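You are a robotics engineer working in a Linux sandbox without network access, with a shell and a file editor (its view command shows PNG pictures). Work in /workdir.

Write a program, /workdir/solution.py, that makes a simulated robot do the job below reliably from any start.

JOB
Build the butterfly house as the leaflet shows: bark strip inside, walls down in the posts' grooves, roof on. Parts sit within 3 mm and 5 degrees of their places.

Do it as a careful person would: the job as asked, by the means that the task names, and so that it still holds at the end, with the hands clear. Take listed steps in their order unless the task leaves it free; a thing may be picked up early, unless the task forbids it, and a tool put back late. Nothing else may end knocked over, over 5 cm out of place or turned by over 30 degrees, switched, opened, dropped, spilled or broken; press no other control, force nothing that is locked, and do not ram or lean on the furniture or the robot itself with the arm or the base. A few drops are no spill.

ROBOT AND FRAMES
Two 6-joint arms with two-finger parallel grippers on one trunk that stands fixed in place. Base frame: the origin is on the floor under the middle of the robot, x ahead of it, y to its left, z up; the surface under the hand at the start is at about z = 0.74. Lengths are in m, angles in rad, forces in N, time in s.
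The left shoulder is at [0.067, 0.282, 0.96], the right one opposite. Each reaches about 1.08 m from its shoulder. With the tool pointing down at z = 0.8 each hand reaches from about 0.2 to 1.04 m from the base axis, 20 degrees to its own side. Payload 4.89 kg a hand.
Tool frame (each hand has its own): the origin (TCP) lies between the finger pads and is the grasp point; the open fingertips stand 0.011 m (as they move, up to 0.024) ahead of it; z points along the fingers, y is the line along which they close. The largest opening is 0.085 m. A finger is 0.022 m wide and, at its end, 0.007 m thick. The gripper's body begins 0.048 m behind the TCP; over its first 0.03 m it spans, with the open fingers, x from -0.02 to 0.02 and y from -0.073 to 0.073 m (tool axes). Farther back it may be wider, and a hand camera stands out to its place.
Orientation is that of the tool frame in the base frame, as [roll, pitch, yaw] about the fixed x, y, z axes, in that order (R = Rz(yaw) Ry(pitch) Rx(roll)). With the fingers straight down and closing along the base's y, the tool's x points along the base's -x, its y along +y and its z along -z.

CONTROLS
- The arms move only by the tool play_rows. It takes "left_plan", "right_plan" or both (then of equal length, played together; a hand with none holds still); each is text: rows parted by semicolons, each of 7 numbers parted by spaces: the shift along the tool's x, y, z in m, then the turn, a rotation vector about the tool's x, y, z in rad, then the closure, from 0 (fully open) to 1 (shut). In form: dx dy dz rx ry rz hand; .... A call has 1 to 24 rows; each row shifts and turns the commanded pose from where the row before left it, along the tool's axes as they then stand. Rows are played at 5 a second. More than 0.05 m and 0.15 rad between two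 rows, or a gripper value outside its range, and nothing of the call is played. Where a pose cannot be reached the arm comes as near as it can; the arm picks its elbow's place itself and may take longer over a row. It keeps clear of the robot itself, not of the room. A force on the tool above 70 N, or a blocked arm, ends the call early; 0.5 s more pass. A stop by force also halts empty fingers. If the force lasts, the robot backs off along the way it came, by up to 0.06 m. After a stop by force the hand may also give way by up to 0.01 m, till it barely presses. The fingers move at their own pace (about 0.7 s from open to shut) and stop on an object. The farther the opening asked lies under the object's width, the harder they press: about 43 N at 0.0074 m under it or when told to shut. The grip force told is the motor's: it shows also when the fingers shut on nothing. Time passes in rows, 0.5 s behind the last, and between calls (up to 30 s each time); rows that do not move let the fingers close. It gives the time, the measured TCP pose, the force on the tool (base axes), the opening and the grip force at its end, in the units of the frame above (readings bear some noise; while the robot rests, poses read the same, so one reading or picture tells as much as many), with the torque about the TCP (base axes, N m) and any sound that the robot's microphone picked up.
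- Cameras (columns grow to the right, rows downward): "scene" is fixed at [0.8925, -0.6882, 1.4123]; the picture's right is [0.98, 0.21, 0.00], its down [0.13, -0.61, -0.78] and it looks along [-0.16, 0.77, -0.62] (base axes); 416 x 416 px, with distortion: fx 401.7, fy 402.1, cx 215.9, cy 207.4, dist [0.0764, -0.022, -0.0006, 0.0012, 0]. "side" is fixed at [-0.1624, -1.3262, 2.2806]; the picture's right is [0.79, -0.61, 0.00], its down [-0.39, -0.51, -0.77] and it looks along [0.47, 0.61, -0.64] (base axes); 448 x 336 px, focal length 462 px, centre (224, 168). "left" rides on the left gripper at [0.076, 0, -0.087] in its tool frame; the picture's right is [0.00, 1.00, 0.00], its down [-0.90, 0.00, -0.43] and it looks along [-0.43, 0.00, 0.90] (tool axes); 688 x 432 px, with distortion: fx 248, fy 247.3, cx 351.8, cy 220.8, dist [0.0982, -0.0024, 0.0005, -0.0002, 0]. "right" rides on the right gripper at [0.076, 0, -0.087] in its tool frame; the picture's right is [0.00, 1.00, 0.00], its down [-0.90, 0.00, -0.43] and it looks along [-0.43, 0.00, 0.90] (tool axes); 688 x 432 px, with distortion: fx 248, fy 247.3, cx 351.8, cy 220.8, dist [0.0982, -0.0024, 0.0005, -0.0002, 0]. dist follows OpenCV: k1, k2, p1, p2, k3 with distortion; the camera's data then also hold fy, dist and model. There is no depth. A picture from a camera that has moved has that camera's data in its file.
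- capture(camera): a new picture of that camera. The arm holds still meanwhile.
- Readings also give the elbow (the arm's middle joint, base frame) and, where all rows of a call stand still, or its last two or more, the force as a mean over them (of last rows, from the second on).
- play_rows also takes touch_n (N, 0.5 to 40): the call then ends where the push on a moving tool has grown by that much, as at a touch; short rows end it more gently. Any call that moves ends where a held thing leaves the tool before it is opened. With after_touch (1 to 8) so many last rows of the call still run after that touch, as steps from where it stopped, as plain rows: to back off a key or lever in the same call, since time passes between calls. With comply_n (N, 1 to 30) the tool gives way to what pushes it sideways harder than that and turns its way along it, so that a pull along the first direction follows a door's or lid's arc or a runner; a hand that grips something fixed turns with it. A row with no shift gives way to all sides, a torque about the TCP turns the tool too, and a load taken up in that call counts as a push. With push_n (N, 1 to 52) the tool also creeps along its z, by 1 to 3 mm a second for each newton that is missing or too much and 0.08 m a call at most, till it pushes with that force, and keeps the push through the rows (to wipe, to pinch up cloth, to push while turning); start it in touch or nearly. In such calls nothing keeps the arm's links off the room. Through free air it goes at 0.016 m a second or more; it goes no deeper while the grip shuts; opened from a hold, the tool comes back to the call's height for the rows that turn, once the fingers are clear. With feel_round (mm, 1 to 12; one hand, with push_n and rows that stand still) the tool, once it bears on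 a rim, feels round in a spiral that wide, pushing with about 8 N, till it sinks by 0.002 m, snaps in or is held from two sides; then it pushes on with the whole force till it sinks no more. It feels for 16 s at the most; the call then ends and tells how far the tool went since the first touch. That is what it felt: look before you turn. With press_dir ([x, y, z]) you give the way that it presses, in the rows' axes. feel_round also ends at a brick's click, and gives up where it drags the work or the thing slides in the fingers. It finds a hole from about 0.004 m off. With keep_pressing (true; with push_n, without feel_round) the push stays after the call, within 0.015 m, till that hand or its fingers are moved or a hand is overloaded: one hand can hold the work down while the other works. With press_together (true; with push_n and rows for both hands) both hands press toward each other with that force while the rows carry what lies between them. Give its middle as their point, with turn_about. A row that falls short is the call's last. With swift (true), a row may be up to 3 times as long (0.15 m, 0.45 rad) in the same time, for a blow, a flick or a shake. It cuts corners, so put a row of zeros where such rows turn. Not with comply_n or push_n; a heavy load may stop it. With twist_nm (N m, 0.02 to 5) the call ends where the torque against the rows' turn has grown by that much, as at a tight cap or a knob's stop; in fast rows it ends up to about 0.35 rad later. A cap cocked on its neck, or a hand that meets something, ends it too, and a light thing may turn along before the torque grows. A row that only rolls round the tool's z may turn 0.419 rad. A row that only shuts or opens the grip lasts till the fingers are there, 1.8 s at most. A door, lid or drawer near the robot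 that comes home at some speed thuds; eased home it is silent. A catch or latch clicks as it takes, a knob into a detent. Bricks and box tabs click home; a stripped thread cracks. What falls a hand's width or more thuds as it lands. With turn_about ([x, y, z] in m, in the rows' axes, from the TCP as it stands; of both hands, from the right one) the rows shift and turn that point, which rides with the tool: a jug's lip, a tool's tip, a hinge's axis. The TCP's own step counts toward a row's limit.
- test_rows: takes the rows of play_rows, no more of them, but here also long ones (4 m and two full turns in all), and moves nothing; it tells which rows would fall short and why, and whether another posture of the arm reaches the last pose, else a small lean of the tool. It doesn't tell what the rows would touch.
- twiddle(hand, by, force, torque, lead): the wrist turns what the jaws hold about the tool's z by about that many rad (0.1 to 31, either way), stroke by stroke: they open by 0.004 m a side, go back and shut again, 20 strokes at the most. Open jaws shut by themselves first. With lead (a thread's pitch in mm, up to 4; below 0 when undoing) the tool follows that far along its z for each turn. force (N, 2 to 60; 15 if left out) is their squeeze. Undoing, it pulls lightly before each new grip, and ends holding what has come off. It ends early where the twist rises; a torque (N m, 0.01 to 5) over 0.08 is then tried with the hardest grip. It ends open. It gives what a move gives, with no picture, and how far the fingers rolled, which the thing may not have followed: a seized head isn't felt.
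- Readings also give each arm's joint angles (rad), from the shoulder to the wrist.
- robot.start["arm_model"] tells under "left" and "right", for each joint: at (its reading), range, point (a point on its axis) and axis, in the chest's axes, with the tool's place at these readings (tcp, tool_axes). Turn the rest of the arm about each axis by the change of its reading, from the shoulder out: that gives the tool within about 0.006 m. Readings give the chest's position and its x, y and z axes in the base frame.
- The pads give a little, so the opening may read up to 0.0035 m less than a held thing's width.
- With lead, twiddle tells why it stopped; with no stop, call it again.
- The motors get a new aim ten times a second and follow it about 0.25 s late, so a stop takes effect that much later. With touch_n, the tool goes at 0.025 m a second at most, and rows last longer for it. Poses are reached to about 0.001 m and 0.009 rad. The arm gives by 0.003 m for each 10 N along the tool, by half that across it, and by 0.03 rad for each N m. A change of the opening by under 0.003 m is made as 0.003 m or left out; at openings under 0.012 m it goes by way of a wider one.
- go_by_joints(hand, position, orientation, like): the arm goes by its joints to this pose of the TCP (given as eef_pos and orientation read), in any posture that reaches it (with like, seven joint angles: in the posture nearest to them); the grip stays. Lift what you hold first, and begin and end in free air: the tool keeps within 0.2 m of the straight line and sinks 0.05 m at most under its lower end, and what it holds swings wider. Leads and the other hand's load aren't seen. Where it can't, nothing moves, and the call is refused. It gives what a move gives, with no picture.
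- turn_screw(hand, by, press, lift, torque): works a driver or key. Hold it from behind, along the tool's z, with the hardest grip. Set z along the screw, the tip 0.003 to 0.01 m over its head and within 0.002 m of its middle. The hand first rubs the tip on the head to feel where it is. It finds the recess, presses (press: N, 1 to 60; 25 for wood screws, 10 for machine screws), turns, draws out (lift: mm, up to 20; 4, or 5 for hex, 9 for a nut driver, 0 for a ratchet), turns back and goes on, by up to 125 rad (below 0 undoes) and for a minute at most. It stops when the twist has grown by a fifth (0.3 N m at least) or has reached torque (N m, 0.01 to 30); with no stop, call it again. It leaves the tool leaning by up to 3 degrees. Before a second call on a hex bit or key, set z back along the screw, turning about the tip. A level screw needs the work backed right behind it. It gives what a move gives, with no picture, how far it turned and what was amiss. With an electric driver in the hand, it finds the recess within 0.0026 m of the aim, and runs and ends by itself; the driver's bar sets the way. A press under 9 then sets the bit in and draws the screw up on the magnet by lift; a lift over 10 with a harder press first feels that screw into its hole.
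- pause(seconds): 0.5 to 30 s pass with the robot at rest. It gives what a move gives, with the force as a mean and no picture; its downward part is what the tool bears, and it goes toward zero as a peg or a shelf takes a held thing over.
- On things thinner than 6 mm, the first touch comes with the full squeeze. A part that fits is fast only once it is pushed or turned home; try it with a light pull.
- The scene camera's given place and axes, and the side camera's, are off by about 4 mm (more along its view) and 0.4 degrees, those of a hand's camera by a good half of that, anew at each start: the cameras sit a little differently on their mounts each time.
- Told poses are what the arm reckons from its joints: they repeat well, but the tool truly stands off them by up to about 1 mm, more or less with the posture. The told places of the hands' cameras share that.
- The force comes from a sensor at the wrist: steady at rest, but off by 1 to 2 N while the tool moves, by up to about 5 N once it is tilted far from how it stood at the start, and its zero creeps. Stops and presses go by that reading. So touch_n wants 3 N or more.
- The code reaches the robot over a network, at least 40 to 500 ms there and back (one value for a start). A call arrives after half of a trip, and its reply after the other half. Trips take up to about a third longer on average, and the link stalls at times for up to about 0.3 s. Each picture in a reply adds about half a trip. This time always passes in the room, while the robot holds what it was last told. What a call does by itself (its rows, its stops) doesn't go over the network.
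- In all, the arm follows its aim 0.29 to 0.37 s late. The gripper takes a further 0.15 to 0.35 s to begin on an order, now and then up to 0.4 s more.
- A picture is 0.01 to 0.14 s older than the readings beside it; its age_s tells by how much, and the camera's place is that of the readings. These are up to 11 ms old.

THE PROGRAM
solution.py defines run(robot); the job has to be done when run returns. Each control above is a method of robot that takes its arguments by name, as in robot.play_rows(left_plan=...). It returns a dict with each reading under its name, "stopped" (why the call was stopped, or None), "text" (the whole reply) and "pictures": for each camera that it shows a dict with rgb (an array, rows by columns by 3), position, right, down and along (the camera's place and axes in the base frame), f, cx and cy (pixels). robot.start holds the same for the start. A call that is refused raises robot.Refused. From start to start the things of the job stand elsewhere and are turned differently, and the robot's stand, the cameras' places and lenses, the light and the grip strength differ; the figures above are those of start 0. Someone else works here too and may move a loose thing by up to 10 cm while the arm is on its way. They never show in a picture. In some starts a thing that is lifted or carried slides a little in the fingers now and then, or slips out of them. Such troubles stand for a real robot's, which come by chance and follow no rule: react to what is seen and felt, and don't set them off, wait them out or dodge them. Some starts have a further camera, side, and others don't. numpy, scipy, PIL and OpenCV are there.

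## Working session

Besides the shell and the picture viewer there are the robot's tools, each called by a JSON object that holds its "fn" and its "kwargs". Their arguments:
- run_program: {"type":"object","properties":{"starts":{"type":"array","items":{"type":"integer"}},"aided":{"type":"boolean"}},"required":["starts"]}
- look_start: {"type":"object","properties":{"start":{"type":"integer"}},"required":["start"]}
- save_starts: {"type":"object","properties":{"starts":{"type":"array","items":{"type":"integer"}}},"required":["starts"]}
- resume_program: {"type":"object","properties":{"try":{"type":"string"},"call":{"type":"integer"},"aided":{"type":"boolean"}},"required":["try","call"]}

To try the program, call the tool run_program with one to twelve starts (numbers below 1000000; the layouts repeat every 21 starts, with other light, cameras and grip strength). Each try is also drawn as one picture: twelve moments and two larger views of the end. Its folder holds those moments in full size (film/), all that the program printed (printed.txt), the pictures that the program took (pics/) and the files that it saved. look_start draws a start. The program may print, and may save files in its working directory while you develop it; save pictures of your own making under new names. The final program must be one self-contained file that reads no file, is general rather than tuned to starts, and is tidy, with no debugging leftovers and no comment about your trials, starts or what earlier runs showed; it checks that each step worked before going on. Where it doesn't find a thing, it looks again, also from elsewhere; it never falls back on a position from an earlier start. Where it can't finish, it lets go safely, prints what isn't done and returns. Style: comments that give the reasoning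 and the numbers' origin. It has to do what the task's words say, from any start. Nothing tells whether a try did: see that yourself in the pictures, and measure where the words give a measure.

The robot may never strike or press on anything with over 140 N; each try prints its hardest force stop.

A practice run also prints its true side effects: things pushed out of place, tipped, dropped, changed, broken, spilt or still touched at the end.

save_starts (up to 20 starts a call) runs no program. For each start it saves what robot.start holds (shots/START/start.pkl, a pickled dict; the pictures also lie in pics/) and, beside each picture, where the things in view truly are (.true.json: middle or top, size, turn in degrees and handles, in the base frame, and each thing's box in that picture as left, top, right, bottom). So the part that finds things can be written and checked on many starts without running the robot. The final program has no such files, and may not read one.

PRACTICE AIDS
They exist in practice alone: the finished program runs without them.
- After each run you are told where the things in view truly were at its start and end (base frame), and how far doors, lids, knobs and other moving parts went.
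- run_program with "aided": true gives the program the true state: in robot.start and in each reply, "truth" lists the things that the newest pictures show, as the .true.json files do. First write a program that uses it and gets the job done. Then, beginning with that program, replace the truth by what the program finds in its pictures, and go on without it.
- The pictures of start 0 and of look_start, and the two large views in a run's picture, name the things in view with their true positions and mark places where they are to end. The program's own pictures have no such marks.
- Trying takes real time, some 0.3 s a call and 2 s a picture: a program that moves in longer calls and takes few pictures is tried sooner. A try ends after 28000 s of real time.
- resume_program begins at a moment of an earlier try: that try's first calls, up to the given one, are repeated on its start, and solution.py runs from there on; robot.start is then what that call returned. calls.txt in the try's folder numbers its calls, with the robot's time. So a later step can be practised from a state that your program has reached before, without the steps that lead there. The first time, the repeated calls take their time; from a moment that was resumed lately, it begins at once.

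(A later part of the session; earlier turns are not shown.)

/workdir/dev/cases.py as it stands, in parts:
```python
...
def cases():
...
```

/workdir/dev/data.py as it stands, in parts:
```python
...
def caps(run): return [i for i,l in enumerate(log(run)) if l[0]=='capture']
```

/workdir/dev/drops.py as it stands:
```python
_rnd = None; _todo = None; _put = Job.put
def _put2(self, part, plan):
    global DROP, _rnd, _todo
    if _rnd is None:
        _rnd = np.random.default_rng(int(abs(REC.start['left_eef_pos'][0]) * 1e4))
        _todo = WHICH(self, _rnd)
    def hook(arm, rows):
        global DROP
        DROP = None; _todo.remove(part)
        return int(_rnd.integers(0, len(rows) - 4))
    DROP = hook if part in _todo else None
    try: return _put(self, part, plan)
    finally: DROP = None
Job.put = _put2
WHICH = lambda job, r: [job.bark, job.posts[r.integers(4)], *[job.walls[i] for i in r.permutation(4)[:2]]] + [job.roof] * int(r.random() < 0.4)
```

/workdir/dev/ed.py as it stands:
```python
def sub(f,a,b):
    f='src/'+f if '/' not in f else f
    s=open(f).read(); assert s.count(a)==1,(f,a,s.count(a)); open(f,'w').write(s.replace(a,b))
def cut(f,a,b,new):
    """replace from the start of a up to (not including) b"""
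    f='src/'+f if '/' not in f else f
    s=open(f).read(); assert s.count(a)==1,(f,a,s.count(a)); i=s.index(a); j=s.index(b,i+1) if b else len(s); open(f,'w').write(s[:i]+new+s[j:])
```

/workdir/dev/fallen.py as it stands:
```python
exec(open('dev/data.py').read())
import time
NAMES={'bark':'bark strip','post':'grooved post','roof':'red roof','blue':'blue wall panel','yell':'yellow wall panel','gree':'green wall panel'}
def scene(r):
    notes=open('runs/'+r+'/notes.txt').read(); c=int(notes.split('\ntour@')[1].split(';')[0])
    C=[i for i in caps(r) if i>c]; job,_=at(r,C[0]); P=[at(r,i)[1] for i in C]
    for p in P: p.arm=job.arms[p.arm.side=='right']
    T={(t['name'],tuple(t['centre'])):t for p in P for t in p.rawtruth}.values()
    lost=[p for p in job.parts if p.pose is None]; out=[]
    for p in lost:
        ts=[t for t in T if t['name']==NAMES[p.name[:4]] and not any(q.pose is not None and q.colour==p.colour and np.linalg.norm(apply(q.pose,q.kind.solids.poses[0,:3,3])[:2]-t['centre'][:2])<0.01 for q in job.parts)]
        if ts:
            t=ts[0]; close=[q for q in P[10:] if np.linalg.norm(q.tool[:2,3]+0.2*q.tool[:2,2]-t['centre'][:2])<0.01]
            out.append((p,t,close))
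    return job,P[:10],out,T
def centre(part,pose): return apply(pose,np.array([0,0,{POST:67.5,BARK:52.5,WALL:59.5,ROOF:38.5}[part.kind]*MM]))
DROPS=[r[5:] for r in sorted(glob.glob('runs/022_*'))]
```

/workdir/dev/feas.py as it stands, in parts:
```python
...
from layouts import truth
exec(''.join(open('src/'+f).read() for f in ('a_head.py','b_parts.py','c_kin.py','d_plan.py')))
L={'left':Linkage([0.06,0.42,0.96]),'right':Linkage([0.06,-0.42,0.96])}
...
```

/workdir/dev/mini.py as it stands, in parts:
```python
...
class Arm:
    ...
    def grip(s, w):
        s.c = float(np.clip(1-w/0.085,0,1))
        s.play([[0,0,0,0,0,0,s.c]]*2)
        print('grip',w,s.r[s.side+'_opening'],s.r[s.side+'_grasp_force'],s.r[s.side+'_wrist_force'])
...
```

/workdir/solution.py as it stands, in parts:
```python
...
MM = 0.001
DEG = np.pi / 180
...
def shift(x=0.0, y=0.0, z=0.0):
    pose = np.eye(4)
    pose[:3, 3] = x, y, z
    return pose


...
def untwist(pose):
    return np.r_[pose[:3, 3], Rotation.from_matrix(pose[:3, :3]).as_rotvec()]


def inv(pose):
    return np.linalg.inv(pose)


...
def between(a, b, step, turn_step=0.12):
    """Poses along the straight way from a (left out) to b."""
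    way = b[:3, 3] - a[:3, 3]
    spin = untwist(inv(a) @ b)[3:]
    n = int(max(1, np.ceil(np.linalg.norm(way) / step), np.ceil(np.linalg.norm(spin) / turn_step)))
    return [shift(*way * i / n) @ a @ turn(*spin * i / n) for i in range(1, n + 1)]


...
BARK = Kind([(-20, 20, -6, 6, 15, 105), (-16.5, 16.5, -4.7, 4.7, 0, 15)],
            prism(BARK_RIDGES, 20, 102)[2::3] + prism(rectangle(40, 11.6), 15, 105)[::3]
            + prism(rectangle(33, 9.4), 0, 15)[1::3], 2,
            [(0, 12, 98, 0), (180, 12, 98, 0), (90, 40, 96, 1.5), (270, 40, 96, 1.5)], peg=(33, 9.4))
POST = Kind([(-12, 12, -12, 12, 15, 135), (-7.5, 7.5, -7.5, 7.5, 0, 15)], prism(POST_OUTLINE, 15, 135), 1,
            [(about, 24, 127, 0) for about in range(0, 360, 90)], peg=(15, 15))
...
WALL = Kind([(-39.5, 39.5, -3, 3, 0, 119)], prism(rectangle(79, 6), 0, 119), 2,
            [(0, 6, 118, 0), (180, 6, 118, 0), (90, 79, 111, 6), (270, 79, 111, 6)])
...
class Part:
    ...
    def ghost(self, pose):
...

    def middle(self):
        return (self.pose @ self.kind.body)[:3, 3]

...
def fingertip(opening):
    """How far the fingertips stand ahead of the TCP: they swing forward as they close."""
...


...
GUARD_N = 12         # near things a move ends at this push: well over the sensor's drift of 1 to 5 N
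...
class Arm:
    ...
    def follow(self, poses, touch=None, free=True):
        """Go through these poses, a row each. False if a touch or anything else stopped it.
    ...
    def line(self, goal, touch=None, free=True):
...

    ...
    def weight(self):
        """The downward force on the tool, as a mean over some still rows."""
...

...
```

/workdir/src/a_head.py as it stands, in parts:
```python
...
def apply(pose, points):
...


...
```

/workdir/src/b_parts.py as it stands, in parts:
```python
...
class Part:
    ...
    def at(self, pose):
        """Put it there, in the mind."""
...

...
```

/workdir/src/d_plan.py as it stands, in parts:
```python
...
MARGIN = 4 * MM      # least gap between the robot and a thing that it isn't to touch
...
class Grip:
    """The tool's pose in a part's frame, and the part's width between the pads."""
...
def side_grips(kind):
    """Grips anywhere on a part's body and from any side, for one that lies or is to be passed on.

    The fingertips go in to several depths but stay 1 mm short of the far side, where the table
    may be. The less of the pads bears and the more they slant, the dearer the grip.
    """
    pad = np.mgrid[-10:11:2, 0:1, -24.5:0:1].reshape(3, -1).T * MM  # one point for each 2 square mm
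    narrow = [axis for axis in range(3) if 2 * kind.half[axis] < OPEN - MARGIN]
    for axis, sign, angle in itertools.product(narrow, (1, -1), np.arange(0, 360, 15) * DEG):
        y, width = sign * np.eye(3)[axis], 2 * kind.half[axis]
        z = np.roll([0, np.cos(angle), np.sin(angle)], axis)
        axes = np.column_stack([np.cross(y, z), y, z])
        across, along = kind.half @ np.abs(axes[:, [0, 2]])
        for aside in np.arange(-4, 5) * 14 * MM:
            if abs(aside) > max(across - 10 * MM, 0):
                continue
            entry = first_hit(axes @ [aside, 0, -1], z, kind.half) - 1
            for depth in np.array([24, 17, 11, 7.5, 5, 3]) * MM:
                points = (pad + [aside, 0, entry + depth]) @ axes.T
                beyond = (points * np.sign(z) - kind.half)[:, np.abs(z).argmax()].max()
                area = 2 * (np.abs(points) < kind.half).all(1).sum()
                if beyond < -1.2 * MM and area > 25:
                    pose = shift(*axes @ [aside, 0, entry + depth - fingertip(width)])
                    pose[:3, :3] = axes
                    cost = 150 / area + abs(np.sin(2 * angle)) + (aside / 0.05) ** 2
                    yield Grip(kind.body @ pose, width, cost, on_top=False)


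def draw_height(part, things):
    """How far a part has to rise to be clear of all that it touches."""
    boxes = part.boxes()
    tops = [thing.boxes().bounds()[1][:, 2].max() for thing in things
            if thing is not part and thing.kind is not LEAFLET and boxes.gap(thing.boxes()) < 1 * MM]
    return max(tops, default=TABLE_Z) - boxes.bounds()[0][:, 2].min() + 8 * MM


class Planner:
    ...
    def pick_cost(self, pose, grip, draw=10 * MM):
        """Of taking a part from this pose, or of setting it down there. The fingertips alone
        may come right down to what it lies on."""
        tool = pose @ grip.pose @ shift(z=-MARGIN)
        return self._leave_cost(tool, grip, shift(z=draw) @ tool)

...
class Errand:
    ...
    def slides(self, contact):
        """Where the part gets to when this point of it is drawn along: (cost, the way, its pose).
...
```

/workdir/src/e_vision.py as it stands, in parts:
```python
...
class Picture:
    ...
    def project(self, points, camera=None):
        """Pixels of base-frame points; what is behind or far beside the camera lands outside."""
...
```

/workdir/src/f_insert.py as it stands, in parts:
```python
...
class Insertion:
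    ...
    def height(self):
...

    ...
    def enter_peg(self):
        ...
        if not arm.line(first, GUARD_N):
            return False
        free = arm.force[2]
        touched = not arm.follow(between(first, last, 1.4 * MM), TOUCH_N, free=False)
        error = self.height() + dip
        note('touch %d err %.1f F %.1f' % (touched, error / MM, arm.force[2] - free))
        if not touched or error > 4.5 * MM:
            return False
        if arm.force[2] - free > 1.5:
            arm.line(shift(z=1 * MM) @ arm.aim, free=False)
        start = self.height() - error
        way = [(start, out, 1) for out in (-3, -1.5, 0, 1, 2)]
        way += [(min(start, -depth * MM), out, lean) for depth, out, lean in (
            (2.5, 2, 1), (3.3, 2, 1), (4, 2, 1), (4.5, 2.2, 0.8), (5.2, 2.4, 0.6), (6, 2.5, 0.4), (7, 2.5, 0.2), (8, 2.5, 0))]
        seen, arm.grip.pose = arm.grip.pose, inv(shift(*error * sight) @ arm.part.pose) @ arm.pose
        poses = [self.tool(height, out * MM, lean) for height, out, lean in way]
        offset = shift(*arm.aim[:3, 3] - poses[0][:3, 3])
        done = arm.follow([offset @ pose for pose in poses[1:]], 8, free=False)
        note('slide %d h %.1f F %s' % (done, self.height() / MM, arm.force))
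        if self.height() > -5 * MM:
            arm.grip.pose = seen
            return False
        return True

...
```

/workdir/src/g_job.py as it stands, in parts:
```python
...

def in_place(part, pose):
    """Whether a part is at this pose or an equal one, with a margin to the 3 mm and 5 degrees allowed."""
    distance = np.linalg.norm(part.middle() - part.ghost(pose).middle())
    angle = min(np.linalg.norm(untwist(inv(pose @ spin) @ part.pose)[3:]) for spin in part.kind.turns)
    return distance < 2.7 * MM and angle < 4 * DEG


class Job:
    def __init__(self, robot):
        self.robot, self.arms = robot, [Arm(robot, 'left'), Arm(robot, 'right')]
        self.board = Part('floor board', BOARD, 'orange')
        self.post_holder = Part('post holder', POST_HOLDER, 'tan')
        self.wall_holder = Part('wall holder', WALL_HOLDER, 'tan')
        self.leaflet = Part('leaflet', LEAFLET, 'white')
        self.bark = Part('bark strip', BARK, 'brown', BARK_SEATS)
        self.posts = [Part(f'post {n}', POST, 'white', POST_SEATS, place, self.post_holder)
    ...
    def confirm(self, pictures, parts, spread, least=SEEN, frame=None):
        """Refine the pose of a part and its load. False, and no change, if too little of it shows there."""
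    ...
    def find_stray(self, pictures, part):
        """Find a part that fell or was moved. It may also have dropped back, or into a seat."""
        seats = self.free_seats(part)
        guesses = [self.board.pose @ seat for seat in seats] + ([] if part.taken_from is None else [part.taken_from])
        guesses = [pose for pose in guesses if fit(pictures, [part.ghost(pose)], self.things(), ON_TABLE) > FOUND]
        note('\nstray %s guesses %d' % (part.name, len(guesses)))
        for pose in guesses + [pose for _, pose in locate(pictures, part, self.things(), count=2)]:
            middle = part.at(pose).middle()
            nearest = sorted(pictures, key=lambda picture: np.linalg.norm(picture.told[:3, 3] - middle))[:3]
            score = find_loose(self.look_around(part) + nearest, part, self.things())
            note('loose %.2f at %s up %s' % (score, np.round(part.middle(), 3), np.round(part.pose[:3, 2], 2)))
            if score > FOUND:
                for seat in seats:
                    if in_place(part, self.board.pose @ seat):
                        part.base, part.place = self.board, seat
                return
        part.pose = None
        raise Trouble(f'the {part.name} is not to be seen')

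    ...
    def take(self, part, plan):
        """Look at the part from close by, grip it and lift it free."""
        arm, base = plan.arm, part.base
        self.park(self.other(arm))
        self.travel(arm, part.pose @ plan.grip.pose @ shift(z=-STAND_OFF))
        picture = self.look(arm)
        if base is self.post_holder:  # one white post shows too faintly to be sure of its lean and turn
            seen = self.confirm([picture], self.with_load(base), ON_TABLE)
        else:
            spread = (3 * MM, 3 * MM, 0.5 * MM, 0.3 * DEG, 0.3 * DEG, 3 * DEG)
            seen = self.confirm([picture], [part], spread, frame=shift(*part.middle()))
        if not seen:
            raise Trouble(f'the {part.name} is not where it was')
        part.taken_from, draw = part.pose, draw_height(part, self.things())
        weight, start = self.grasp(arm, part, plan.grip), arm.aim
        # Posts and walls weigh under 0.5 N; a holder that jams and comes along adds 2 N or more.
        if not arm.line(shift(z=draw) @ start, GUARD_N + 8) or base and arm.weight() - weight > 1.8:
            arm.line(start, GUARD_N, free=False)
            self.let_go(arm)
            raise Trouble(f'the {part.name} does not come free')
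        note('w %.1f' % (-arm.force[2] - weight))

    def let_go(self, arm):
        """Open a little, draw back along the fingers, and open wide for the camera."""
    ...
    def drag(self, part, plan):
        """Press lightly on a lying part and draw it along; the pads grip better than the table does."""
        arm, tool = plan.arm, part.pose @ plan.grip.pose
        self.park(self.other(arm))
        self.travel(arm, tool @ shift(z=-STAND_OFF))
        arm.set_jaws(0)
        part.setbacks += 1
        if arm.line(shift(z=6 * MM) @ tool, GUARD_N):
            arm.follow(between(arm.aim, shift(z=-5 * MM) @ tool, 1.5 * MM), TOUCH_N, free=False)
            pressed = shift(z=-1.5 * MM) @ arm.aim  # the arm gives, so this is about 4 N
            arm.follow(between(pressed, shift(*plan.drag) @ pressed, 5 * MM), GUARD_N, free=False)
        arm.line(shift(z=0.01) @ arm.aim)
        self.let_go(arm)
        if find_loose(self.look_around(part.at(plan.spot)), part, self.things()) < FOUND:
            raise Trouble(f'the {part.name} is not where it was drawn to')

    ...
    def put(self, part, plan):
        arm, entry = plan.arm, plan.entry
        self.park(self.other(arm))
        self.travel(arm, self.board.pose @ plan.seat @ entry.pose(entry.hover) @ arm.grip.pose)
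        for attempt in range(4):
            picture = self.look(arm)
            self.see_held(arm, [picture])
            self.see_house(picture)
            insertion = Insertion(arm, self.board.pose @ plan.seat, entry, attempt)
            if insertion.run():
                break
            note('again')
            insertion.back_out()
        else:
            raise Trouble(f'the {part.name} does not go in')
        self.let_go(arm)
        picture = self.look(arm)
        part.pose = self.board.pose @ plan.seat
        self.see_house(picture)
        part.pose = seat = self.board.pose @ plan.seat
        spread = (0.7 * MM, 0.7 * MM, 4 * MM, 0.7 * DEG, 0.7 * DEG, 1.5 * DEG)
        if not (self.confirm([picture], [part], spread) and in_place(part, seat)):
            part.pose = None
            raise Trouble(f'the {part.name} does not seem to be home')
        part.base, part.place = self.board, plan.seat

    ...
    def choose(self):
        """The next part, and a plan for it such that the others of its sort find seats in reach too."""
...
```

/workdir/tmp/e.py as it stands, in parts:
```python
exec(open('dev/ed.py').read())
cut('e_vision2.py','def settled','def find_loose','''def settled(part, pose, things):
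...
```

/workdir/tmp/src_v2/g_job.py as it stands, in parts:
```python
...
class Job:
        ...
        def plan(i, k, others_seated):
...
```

{"fn": "resume_program", "kwargs": {"try": "024_start0", "call": 101}}

```text
start 0: the program ran to its end; ended at 311 s after 29 calls; force stops 0; side effects: house bark is still touched; picture: runs/026_start0/film.png
truly, at the start (base frame, m): cedar floor board middle [0.692, -0.128, 0.75], turned -171.0 degrees; grooved post middle [0.907, 0.353, 0.822], turned 80.0 degrees; grooved post middle [0.897, 0.299, 0.822], turned 170.0 degrees; grooved post middle [0.887, 0.245, 0.822], turned 80.0 degrees; grooved post middle [0.877, 0.191, 0.822], turned -10.0 degrees; bark strip middle [0.971, 0.344, 0.792], turned 119.0 degrees; yellow wall panel middle [0.852, -0.127, 0.807], turned -102.0 degrees; green wall panel middle [0.827, -0.245, 0.807], turned -102.0 degrees; green wall panel middle [0.96, -0.15, 0.807], turned -102.0 degrees; blue wall panel middle [0.934, -0.268, 0.807], turned -102.0 degrees; red roof middle [0.708, 0.226, 0.778], turned 126.0 degrees; post holder middle [0.886, 0.24, 0.755], turned -100.0 degrees; wall holder middle [0.893, -0.197, 0.755], turned -102.0 degrees
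truly, at the end (base frame, m): cedar floor board middle [0.694, -0.124, 0.75], turned -171.0 degrees; grooved post middle [0.907, 0.353, 0.822], turned 80.0 degrees; grooved post middle [0.897, 0.299, 0.822], turned 170.0 degrees; grooved post middle [0.887, 0.245, 0.822], turned 80.0 degrees; grooved post middle [0.877, 0.191, 0.822], turned -10.0 degrees; bark strip middle [0.699, -0.115, 0.81], turned -171.0 degrees; yellow wall panel middle [0.852, -0.127, 0.807], turned -102.0 degrees; green wall panel middle [0.827, -0.245, 0.807], turned -102.0 degrees; green wall panel middle [0.96, -0.15, 0.807], turned -102.0 degrees; blue wall panel middle [0.934, -0.268, 0.807], turned -102.0 degrees; red roof middle [0.708, 0.226, 0.778], turned 126.0 degrees; wall holder middle [0.893, -0.197, 0.755], turned -102.0 degrees; post holder middle [0.886, 0.24, 0.755], turned -100.0 degrees; leaflet middle [1.142, -0.15, 0.873], turned -101.0 degrees
[-0.15200339  0.05236864  0.03029021]
over [-2.6 -3.1  2. ] [-0.1 -0.1  0. ] 8
-1.5 -3.0 [-2.7 -3.  -1. ] [ 0.1 -0.4  0.2] 11
-3.0 -3.0 [-2.7 -2.9 -3. ] [-0.1 -0.6  0.9] 14
-4.0 -3.0 [-2.7 -2.8 -3.1] [-0.  -0.3  3.1] 17
-4.0 -1.0 [-0.7 -0.7 -4.2] [ 0.4 -0.6  0. ] 20
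-4.0 1.0 [ 1.6  0.9 -3.9] [-0.  -0.9  0.1] 23
-4.0 3.0 [ 2.9  3.  -4.1] [-0.7 -0.3 -0.4] 26
-6.0 3.0 [ 3.2  2.5 -6.1] [ 0.2 -0.9  0.2] 29
Not done, still to go in: bark strip, post 1, post 2, post 3, post 4, blue wall, green wall 1, green wall 2, yellow wall, roof.
calls 30 pictures 9 cpu 4
```

```bash
cd /workdir; cat > tmp/t5.py <<'EOF'
exec(open('dev/cases.py').read())
r=sys.argv[1]; C=caps(r)[1:]
ims=[]
for c in C[:8]:
    job,p=at(r,c); part=job.bark
    px=p.project(apply(job.board.pose,np.array([[0,0,0.024]])))[0]; lo=(px-[32,28]).astype(int); z=7
    im=cv2.resize(p.raw[lo[1]:lo[1]+52,lo[0]:lo[0]+64,::-1],None,fx=z,fy=z,interpolation=cv2.INTER_CUBIC)
    ims.append(np.clip(im.astype(float)*1.5,0,255).astype(np.uint8))
cv2.imwrite('tmp/m.png',np.vstack([np.hstack(ims[:4]),np.hstack(ims[4:8])]))
EOF
python tmp/t5.py 026
```

```text
(no output)
```

View /workdir/tmp/m.png

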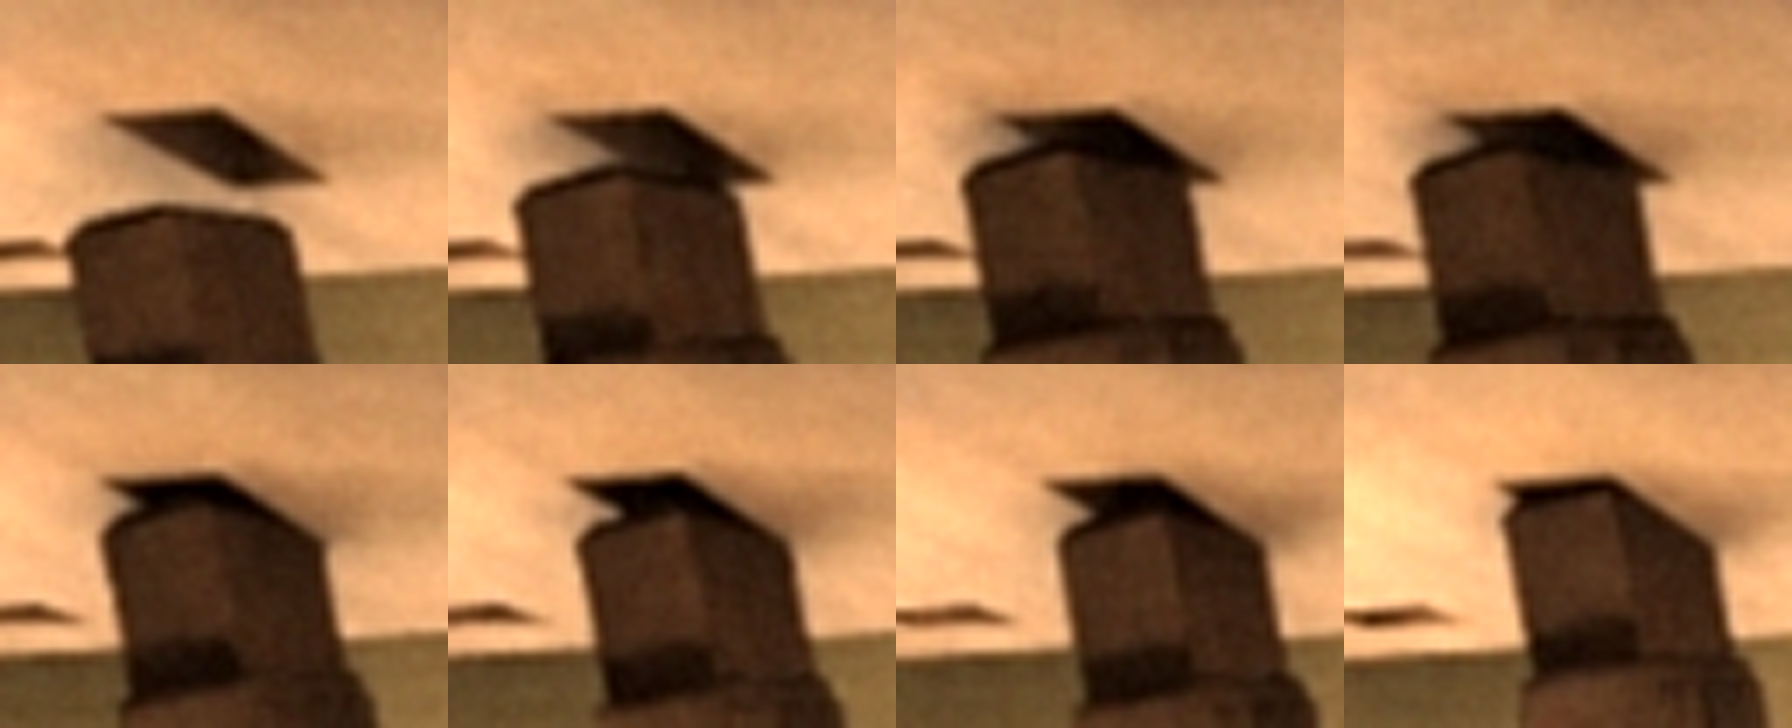

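```bash
cd /workdir; python - <<'EOF'
exec(open('dev/ed.py').read())
cut('f_insert.py','''        if arm.force[2] - free > 1.5:''','''        seen, arm.grip.pose =''','''        # A millimetre too low, it stays pressed into the hole with about 3 N while it slides.
        start = self.height() - error
        way = [(start, -3, 1)] + [(start - 1 * MM, out, 1) for out in (-2.5, -1.5, -0.5, 0.5, 1.3)]
        way += [(min(start - 1 * MM, -depth * MM), out, lean) for depth, out, lean in (
            (2.7, 2, 1), (3.4, 2, 1), (4, 2, 1), (4.5, 2.2, 0.8),
            (5.2, 2.4, 0.6), (6, 2.5, 0.4), (7, 2.5, 0.2), (8, 2.5, 0))]
''')
sub('f_insert.py','poses[1:]], 8, free=False)','poses[1:]], 9, free=False)')
sub('d_plan.py','''    The fingertips go in to several depths but stay 1 mm short of the far side, where the table
    may be. The less of the pads bears and the more they slant, the dearer the grip.
''','''    The fingertips go in to several depths. The less of the pads bears, the more they slant and
    the farther off the middle they are, the dearer the grip.
''')
sub('d_plan.py','''        across, along = kind.half @ np.abs(axes[:, [0, 2]])
''','''        across = kind.half @ np.abs(axes[:, 0])
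''')
cut('d_plan.py','''            for depth in np.array([24, 17, 11, 7.5, 5, 3]) * MM:''','def draw_height','''            most = 25
            for depth in np.array([2, 3.3, 4.6, 7, 10.5, 15, 21]) * MM + entry:
                area = 2 * (np.abs((pad + [aside, 0, depth]) @ axes.T) < kind.half).all(1).sum()
                if area > most:
                    most, pose = area, shift(*axes @ [aside, 0, depth - fingertip(width)])
                    pose[:3, :3] = axes
                    cost = 150 / area + abs(np.sin(2 * angle)) + (aside / 0.05) ** 2
                    yield Grip(kind.body @ pose, width, cost, on_top=False)


''')
sub('d_plan.py','''        """Of taking a part from this pose, or of setting it down there. The fingertips alone
        may come right down to what it lies on."""
        tool = pose @ grip.pose @ shift(z=-MARGIN)
''','''        """Of taking a part from this pose, or of setting it down there. Once shut, the
        fingertips may be within half a millimetre of what it lies on."""
        swing = fingertip(grip.width) - fingertip(grip.opening)
        tool = pose @ grip.pose @ shift(z=swing + 0.5 * MM - MARGIN)
''')
cut('g_job.py','''        if arm.line(shift(z=6 * MM) @ tool, GUARD_N):''','''        arm.line(shift(z=0.01) @ arm.aim)
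        self.let_go(arm)
        if find_loose''','''        if arm.line(shift(z=4 * MM) @ tool, GUARD_N):
            free = arm.weight()
            for _ in range(12):  # the arm gives, so each step adds 4 N at the most
                if free - arm.weight() > 3.5:
                    arm.follow(between(arm.aim, shift(*plan.drag) @ arm.aim, 5 * MM), GUARD_N + 4, free=False)
                    break
                arm.line(shift(z=-1.3 * MM) @ arm.aim, free=False)
''')
cut('g_job.py','def in_place(','class Job:','''def in_seat(part, seat, height):
    """Whether a part is seen in this seat, and no higher than this. The seat leaves it next to no
    play sideways, so the limits there only have to tell in from out."""
    x, y, z = part.middle() - part.ghost(seat).middle()
    angle = min(np.linalg.norm(untwist(inv(seat @ spin) @ part.pose)[3:]) for spin in part.kind.turns)
    return np.hypot(x, y) < 4 * MM and z < height and angle < 7 * DEG


''')
sub('g_job.py','in_place(part, self.board.pose @ seat)','in_seat(part, self.board.pose @ seat, 2.5 * MM)')
sub('g_job.py','''        spread = (0.7 * MM, 0.7 * MM, 4 * MM, 0.7 * DEG, 0.7 * DEG, 1.5 * DEG)
        if not (self.confirm([picture], [part], spread) and in_place(part, seat)):''','''        # One picture from above tells the height to 3 mm only; the touch at the bottom told it better.
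        spread = (0.7 * MM, 0.7 * MM, 4 * MM, 0.7 * DEG, 0.7 * DEG, 1.5 * DEG)
        if not (self.confirm([picture], [part], spread) and in_seat(part, seat, 5 * MM)):''')
sub('g_job.py','weight > 1.8:','weight > 2.2:')
sub('g_job.py','# Posts and walls weigh under 0.5 N; a holder that jams and comes along adds 2 N or more.','# A post or wall weighs about 1 N; a holder that jams and comes along adds 2 N or more.')
EOF
cat > tmp/t6.py <<'EOF'
exec(open('dev/cases.py').read())
job,_=at('024_start13',477); t=time.time(); part,p=job.choose(); print(part.name,p.cost,p.grip.width,p.drag,(part.pose@p.grip.pose)[:3,2],time.time()-t)
print([len(list(side_grips(k))) for k in (BARK,POST,WALL)])
EOF
python tmp/t6.py; python tmp/t4.py; dev/build.sh; cat dev/drops.py >> solution.py
```

```text
green wall 2 5.9502014196176765 0.079 None [-0.07  0.04 -1.  ] 0.6823289394378662
[2496, 3456, 3758]
11 bark strip right [0.06 0.02 0.  ] [ 0.71 -0.   -0.71] 9.508657829524486 4s
11 post 2 left [0.02 0.12 0.  ] [ 0.35 -0.61 -0.71] 5.639935549159149 1s
11 green wall 1 right [-0.09  0.08  0.  ] [-0.   -0.09 -1.  ] inf 12s
13 bark strip left [-0.04  0.01  0.  ] [-0.04  0.08 -1.  ] 4.435066548327794 1s
2 bark strip right [ 0.04 -0.01  0.  ] [ 0.09 -0.   -1.  ] 5.187160114238935 1s
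10 post 4 left [-0.07 -0.12  0.  ] [ 0.71  0.   -0.71] 3.5158308989998845 7s
12 bark strip left [-0.01  0.08  0.  ] [ 0.57 -0.   -0.82] 7.615970752733375 1s
12 post 4 left [-0.1  0.   0. ] [ 0.41 -0.71 -0.57] 8.55268994236348 3s
12 yellow wall right [ 0.   -0.02  0.  ] [ 0.    0.57 -0.82] 6.185778793596913 1s
14 post 4 left [-0.05  0.09  0.  ] [ 0.71 -0.41 -0.57] 6.795046223920085 4s
14 green wall 1 none
1921 solution.py
```

{"fn": "run_program", "kwargs": {"starts": [2,7,14,12], "aided": true}}

```text
start 2: the program ran to its end; ended at 1625 s after 628 calls; force stops 0; side effects: none; picture: runs/027_start2/film.png
truly, at the start (base frame, m): cedar floor board middle [0.79, -0.114, 0.75], turned 83.0 degrees; grooved post middle [0.903, 0.38, 0.822], turned 104.0 degrees; grooved post middle [0.916, 0.326, 0.822], turned -166.0 degrees; grooved post middle [0.929, 0.273, 0.822], turned 104.0 degrees; grooved post middle [0.943, 0.219, 0.822], turned 14.0 degrees; bark strip middle [0.933, 0.029, 0.792], turned 95.0 degrees; yellow wall panel middle [0.75, -0.311, 0.807], turned -86.0 degrees; green wall panel middle [0.758, -0.431, 0.807], turned -86.0 degrees; green wall panel middle [0.86, -0.304, 0.807], turned -86.0 degrees; blue wall panel middle [0.868, -0.424, 0.807], turned -86.0 degrees; red roof middle [0.734, 0.21, 0.778], turned 102.0 degrees; post holder middle [0.931, 0.268, 0.755], turned -76.0 degrees
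truly, at the end (base frame, m): cedar floor board middle [0.784, -0.098, 0.75], turned 91.0 degrees; grooved post middle [0.74, -0.144, 0.812], turned 1.0 degrees; grooved post middle [0.738, -0.054, 0.812], turned -89.0 degrees; grooved post middle [0.828, -0.052, 0.812], turned -179.0 degrees; grooved post middle [0.83, -0.142, 0.812], turned 91.0 degrees; bark strip middle [0.784, -0.098, 0.797], turned -89.0 degrees; yellow wall panel middle [0.767, -0.213, 0.755], turned 111.0 degrees; green wall panel middle [0.784, -0.054, 0.819], turned 1.0 degrees; green wall panel middle [0.785, -0.144, 0.819], turned -179.0 degrees; blue wall panel middle [0.739, -0.099, 0.819], turned -88.0 degrees; red roof middle [0.734, 0.21, 0.778], turned 102.0 degrees
Setback: the bark strip slipped out of the left hand.
Setback: the house is not where it was.
Setback: the post 2 slipped out of the left hand.
Setback: the blue wall slipped out of the right hand.
Setback: the yellow wall slipped out of the right hand.
Not done, still to go in: yellow wall, roof.
calls 629 pictures 130 cpu 140

start 7: the program ran to its end; ended at 1772 s after 724 calls; force stops 0; side effects: none; picture: runs/027_start7/film.png
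truly, at the start (base frame, m): cedar floor board middle [0.731, -0.095, 0.75], turned -155.0 degrees; grooved post middle [0.925, 0.221, 0.822], turned 85.0 degrees; grooved post middle [0.921, 0.166, 0.822], turned 175.0 degrees; grooved post middle [0.916, 0.111, 0.822], turned 85.0 degrees; grooved post middle [0.912, 0.057, 0.822], turned -5.0 degrees; bark strip middle [0.874, -0.209, 0.792], turned 141.0 degrees; yellow wall panel middle [0.8, -0.37, 0.807], turned -67.0 degrees; green wall panel middle [0.848, -0.48, 0.807], turned -67.0 degrees; green wall panel middle [0.901, -0.327, 0.807], turned -67.0 degrees; blue wall panel middle [0.949, -0.437, 0.807], turned -67.0 degrees; red roof middle [0.74, 0.168, 0.778], turned -116.0 degrees; wall holder middle [0.874, -0.404, 0.755], turned -67.0 degrees; post holder middle [0.916, 0.106, 0.755], turned -95.0 degrees
truly, at the end (base frame, m): cedar floor board middle [0.729, -0.092, 0.75], turned -155.0 degrees; grooved post middle [0.789, -0.114, 0.812], turned 115.0 degrees; grooved post middle [0.751, -0.033, 0.812], turned -154.0 degrees; grooved post middle [0.708, -0.152, 0.812], turned 25.0 degrees; grooved post middle [0.669, -0.071, 0.812], turned -65.0 degrees; bark strip middle [0.73, -0.092, 0.797], turned 25.0 degrees; yellow wall panel middle [0.748, -0.134, 0.819], turned 25.0 degrees; green wall panel middle [0.689, -0.112, 0.819], turned -65.0 degrees; green wall panel middle [0.77, -0.074, 0.819], turned -64.0 degrees; blue wall panel middle [0.71, -0.052, 0.819], turned 25.0 degrees; red roof middle [0.729, -0.092, 0.906], turned -154.0 degrees
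Setback: the bark strip slipped out of the right hand.
Setback: the post 1 slipped out of the left hand.
Setback: the blue wall slipped out of the right hand.
Setback: the blue wall does not go in.
Setback: the blue wall does not go in.
Setback: the blue wall does not go in.
Setback: the green wall 2 slipped out of the right hand.
Setback: the roof slipped out of the left hand.
The butterfly house is built.
calls 725 pictures 152 cpu 105

start 14: the program ran to its end; ended at 1382 s after 565 calls; force stops 0; side effects: none; picture: runs/027_start14/film.png
truly, at the start (base frame, m): cedar floor board middle [0.871, 0.016, 0.75], turned -13.0 degrees; grooved post middle [0.93, 0.402, 0.822], turned 99.0 degrees; grooved post middle [0.938, 0.348, 0.822], turned -171.0 degrees; grooved post middle [0.947, 0.294, 0.822], turned 99.0 degrees; grooved post middle [0.955, 0.239, 0.822], turned 9.0 degrees; bark strip middle [0.676, 0.08, 0.792], turned 84.0 degrees; yellow wall panel middle [0.81, -0.174, 0.807], turned -100.0 degrees; green wall panel middle [0.789, -0.292, 0.807], turned -100.0 degrees; green wall panel middle [0.918, -0.193, 0.807], turned -100.0 degrees; blue wall panel middle [0.898, -0.311, 0.807], turned -100.0 degrees; red roof middle [0.778, 0.348, 0.778], turned -93.0 degrees; wall holder middle [0.854, -0.243, 0.755], turned -100.0 degrees; post holder middle [0.947, 0.289, 0.755], turned -81.0 degrees
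truly, at the end (base frame, m): cedar floor board middle [0.871, 0.007, 0.75], turned -10.0 degrees; grooved post middle [0.907, -0.045, 0.812], turned 80.0 degrees; grooved post middle [0.834, 0.059, 0.812], turned -100.0 degrees; grooved post middle [0.923, 0.044, 0.812], turned 171.0 degrees; grooved post middle [0.819, -0.029, 0.812], turned -10.0 degrees; bark strip middle [0.871, 0.007, 0.797], turned -10.0 degrees; yellow wall panel middle [0.863, -0.038, 0.819], turned -10.0 degrees; green wall panel middle [0.826, 0.014, 0.819], turned 80.0 degrees; green wall panel middle [0.915, -0.001, 0.819], turned -100.0 degrees; blue wall panel middle [0.878, 0.051, 0.819], turned -10.0 degrees; red roof middle [0.871, 0.007, 0.906], turned -10.0 degrees
Setback: the bark strip slipped out of the left hand.
Setback: the post 1 slipped out of the left hand.
Setback: the blue wall slipped out of the right hand.
Setback: the green wall 2 slipped out of the right hand.
Setback: the roof slipped out of the left hand.
The butterfly house is built.
calls 566 pictures 126 cpu 92

start 12: the program ran to its end; ended at 873 s after 314 calls; force stops 0; side effects: none; picture: runs/027_start12/film.png
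truly, at the start (base frame, m): cedar floor board middle [0.858, -0.047, 0.75], turned -56.0 degrees; grooved post middle [0.919, 0.366, 0.822], turned 92.0 degrees; grooved post middle [0.922, 0.312, 0.822], turned -178.0 degrees; grooved post middle [0.924, 0.257, 0.822], turned 92.0 degrees; grooved post middle [0.926, 0.202, 0.822], turned 2.0 degrees; bark strip middle [1.016, 0.196, 0.792], turned 10.0 degrees; yellow wall panel middle [0.741, -0.247, 0.807], turned -98.0 degrees; green wall panel middle [0.723, -0.366, 0.807], turned -98.0 degrees; green wall panel middle [0.85, -0.263, 0.807], turned -98.0 degrees; blue wall panel middle [0.832, -0.382, 0.807], turned -98.0 degrees; red roof middle [0.744, 0.231, 0.778], turned -40.0 degrees; wall holder middle [0.786, -0.315, 0.755], turned -98.0 degrees
truly, at the end (base frame, m): cedar floor board middle [0.858, -0.047, 0.75], turned -56.0 degrees; grooved post middle [0.919, 0.366, 0.822], turned 92.0 degrees; grooved post middle [0.922, 0.312, 0.822], turned -178.0 degrees; grooved post middle [0.924, 0.257, 0.822], turned 92.0 degrees; grooved post middle [0.926, 0.202, 0.822], turned 2.0 degrees; bark strip middle [1.022, -0.05, 0.746], turned 0.0 degrees; yellow wall panel middle [0.741, -0.247, 0.807], turned -98.0 degrees; green wall panel middle [0.723, -0.366, 0.807], turned -98.0 degrees; green wall panel middle [0.85, -0.263, 0.807], turned -98.0 degrees; blue wall panel middle [0.832, -0.382, 0.807], turned -98.0 degrees; red roof middle [0.744, 0.231, 0.778], turned -40.0 degrees
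Setback: the bark strip slipped out of the left hand.
Not done, still to go in: bark strip, post 1, post 2, post 3, post 4, blue wall, green wall 1, green wall 2, yellow wall, roof.
calls 315 pictures 49 cpu 61
```

```bash
cd /workdir; f(){ sed 's/ \[[-0-9. ]*\];/;/g' | cut -c1-${1:-260}; }; echo "== 2"; grep -B1 -A1 "house is not" runs/027_start2/notes.txt | f 400; tail -n 9 runs/027_start2/notes.txt | f; echo; echo "== 12"; tail -n 9 runs/027_start12/notes.txt | f; echo; echo "== 7"; grep "blue" runs/027_start7/notes.txt | f 420; grep -c again runs/027*/notes.txt; grep -ho "drag [^;]*;" runs/027_start{7,14}/notes.txt; grep -h "^bark.*touch" runs/027*/notes.txt | grep -o "err [-0-9.]*\|slide [01] h [-0-9.]*" | tr '\n' ' '
```

```text
== 2
bark strip left cost 0.2 w 12 z [-0.17  0.   -0.98] [1. 1.]@76; bark st 0.61; w 0.9; held 0.70; bark st 0.65; held 0.72; floor b 0.04; 
TROUBLE the house is not where it was@102; 
survey@102; floor b 0.06; floor  0.70; 0.63 0.80 0.62 0.81; 
TROUBLE the yellow wall slipped out of the right hand@421; 
survey@424; floor b 0.72; wall ho 0.79; post ho 0.77; 
stray yellow wall guesses 0@449; 1.53/0.31 1.53/-0.22; loose 0.76 at [ 0.652 -0.119  0.756] up; 
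yellow wall left cost 0.2 w 0 z [-0.11  0.98 -0.14] drag [ 0.11 -0.09  0.  ]@464; 1.40/0.25 1.41/-0.23; 
yellow wall right cost 0.1 w 0 z [-0.31  0.95 -0.09] drag [ 0.02 -0.01  0.  ]@509; 1.23/0.15 1.21/-0.15; 
yellow wall right cost 0.1 w 0 z [ 0.32 -0.94 -0.09] drag [0.02 0.01 0.  ]@536; 1.08/0.13 1.08/0.03; 
yellow wall right cost 0.1 w 0 z [-0.33  0.94 -0.09] drag [-0.    0.02  0.  ]@558; 1.20/0.20 1.22/0.03; 
yellow wall right cost 0.1 w 0 z [ 0.32 -0.94 -0.09] drag [-0.03  0.03  0.  ]@579; 1.19/0.09 1.15/-0.08; 
yellow wall right cost 0.1 w 0 z [ 0.25 -0.97 -0.04] drag [-0.05  0.04  0.  ]@599; 1.17/0.26 1.16/-0.11; 

== 12
TROUBLE the bark strip slipped out of the left hand@39; 
survey@42; floor b 0.75; wall ho 0.78; post ho 0.73; leafle 0.48; 
stray bark strip guesses 0@65; 1.39/0.12 1.09/0.02; loose 0.70 at [0.971 0.004 0.76 ] up; 
bark strip left cost 0.6 w 0 z [0.82 0.5  0.28] drag [0.02 0.01 0.  ]@79; 1.42/0.15 1.25/-0.01; 
bark strip left cost 0.6 w 0 z [-0.6   0.8  -0.06] drag [-0.04  0.01  0.  ]@116; 1.38/0.19 1.25/0.02; 
bark strip left cost 1.3 w 0 z [ 0.73 -0.69  0.  ] drag [0.06 0.   0.  ]@153; 1.41/0.17 1.22/-0.07; 
bark strip left cost 0.6 w 0 z [ 0.51 -0.81  0.29] drag [-0.03 -0.03  0.  ]@191; 1.37/0.23 1.18/0.04; 
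bark strip left cost 0.6 w 0 z [-0.53  0.79  0.31] drag [0.02 0.01 0.  ]@228; 1.33/0.16 1.14/-0.07; 
bark strip left cost 1.3 w 0 z [-0.63  0.69  0.35] drag [-0.   -0.02  0.  ]@276; 1.39/0.21 1.21/-0.10; 

== 7
survey@0; roof 0.60; floor  0.48; 0.31 0.46 0.31 0.46; wall h 0.49; 0.44 0.43; post h 0.51; 0.40 0.27; bark s 0.68; blue w 0.71; green  0.74; green  0.67; yellow 0.72; leafle 0.54; 
blue wall right cost 0.0 w 6 z [ 0.26  0.   -0.97] [1. 0.]@228; blue wa 0.89; w 0.6; DROP blue wall; 
TROUBLE the blue wall slipped out of the right hand@238; 
stray blue wall guesses 0@266; 1.54/0.00 1.54/0.00; loose 0.77 at [ 0.934 -0.399  0.829] up; 
blue wall right cost 5.3 w 6 z [-0.71  0.    0.71] passed@276; 
blue wall left cost 0.5 w 6 z [-0.26  0.   -0.97] [1. 0.]@276; blue wa 0.87; w 0.8; held 0.61; blue wa 0.83; held 0.77; floor b 0.73; peck -4.0 0.4 h -10.5; peck 1.5 0.1 h -18.2; home 1 4.6 F; again; held 0.80; floor b 0.70; peck -3.0 -0.3 h -10.4; peck 1.1 0.0 h -18.3; home 1 4.6 F; again; held 0.81; floor b 0.72; peck -3.0 -0.5 h -8.8; peck 0.2 -0.1 h -18.3; home 1 4.7 F; again; held 0.79; floor b 0.70; peck -3.5 -
TROUBLE the blue wall does not go in@340; 
blue wall left cost 0.5 w 6 z [-0.27  0.   -0.96] [1. 0.]@352; held 0.77; floor b 0.74; peck -3.3 -0.2 h 0.2; peck -3.7 1.7 h 0.0; peck -4.1 -1.1 h 0.0; again; held 0.76; floor b 0.71; peck -2.1 -0.2 h -0.1; peck -3.8 2.1 h -0.2; peck -4.7 -2.4 h -0.1; again; held 0.76; floor b 0.71; peck -3.0 -0.9 h -0.2; peck -4.4 1.5 h -0.1; peck -3.7 -1.0 h 0.1; again; held 0.77; floor b 0.74; peck -3.2 -0.4 h -1.0; peck -3.9 1.8
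TROUBLE the blue wall does not go in@390; 
blue wall left cost 0.2 w 6 z [-0.26  0.   -0.97] [1. 0.]@402; held 0.80; floor b 0.67; peck -3.0 0.2 h -9.0; peck 0.2 0.7 h -18.1; home 1 4.1 F; again; held 0.83; floor b 0.70; peck -3.1 -1.0 h -1.4; peck -3.8 1.6 h -1.5; peck -4.5 -1.6 h -1.4; again; held 0.81; floor b 0.68; peck -3.0 0.2 h -9.2; peck 1.0 -0.2 h -17.5; home 1 4.3 F; again; held 0.83; floor b 0.69; peck -3.0 0.1 h -1.2; peck -3.9 1.0 h -8.5; peck 0.
TROUBLE the blue wall does not go in@449; 
blue wall left cost 1.0 w 6 z [-0.26  0.   -0.97] [-1.  0.]@461; held 0.82; floor b 0.68; peck 3.6 0.0 h -8.8; peck -0.5 -0.3 h -9.3; peck -2.4 1.9 h -9.6; peck -2.0 -1.3 h -9.4; peck -3.9 0.0 h -18.1; home 1 4.6 F; again; held 0.83; floor b 0.68; peck 2.9 -0.0 h -9.2; peck -0.8 0.1 h -9.6; peck -2.6 0.9 h -9.8; peck -2.4 -1.1 h -10.0; peck -3.9 0.2 h -10.0; again; held 0.81; floor b 0.67; peck 3.4 0.3 h -9.8; peck -
runs/027_start12/notes.txt:0
runs/027_start14/notes.txt:1
runs/027_start2/notes.txt:1
runs/027_start7/notes.txt:5
err -1.7 slide 1 h -9.1 err -1.5 slide 1 h -8.4 err -1.3 slide 1 h -8.0 
```

```bash
cd /workdir && wc -l src/* && cat dev/build.sh && ls runs | tail -30
```

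```text
  136 src/a_head.py
  143 src/b_parts.py
  101 src/c_kin.py
  390 src/d_plan.py
  406 src/e_vision.py
  106 src/f_arm.py
  115 src/f_insert.py
  473 src/g_job.py
 1870 total
#!/bin/bash
cd /workdir; cat src/[a-z]_*.py > solution.py; [ "$1" = final ] || cat dev/rec.py >> solution.py; python -m py_compile solution.py && wc -l solution.py
021_start1
021_start10
021_start12
021_start14
021_start2
021_start4
021_start6
021_start7
021_start9
022_start0
022_start10
022_start11
022_start12
022_start13
022_start14
022_start16
022_start19
022_start2
022_start3
022_start5
022_start9
023_start12
024_start0
024_start13
025_start0
026_start0
027_start12
027_start14
027_start2
027_start7
```

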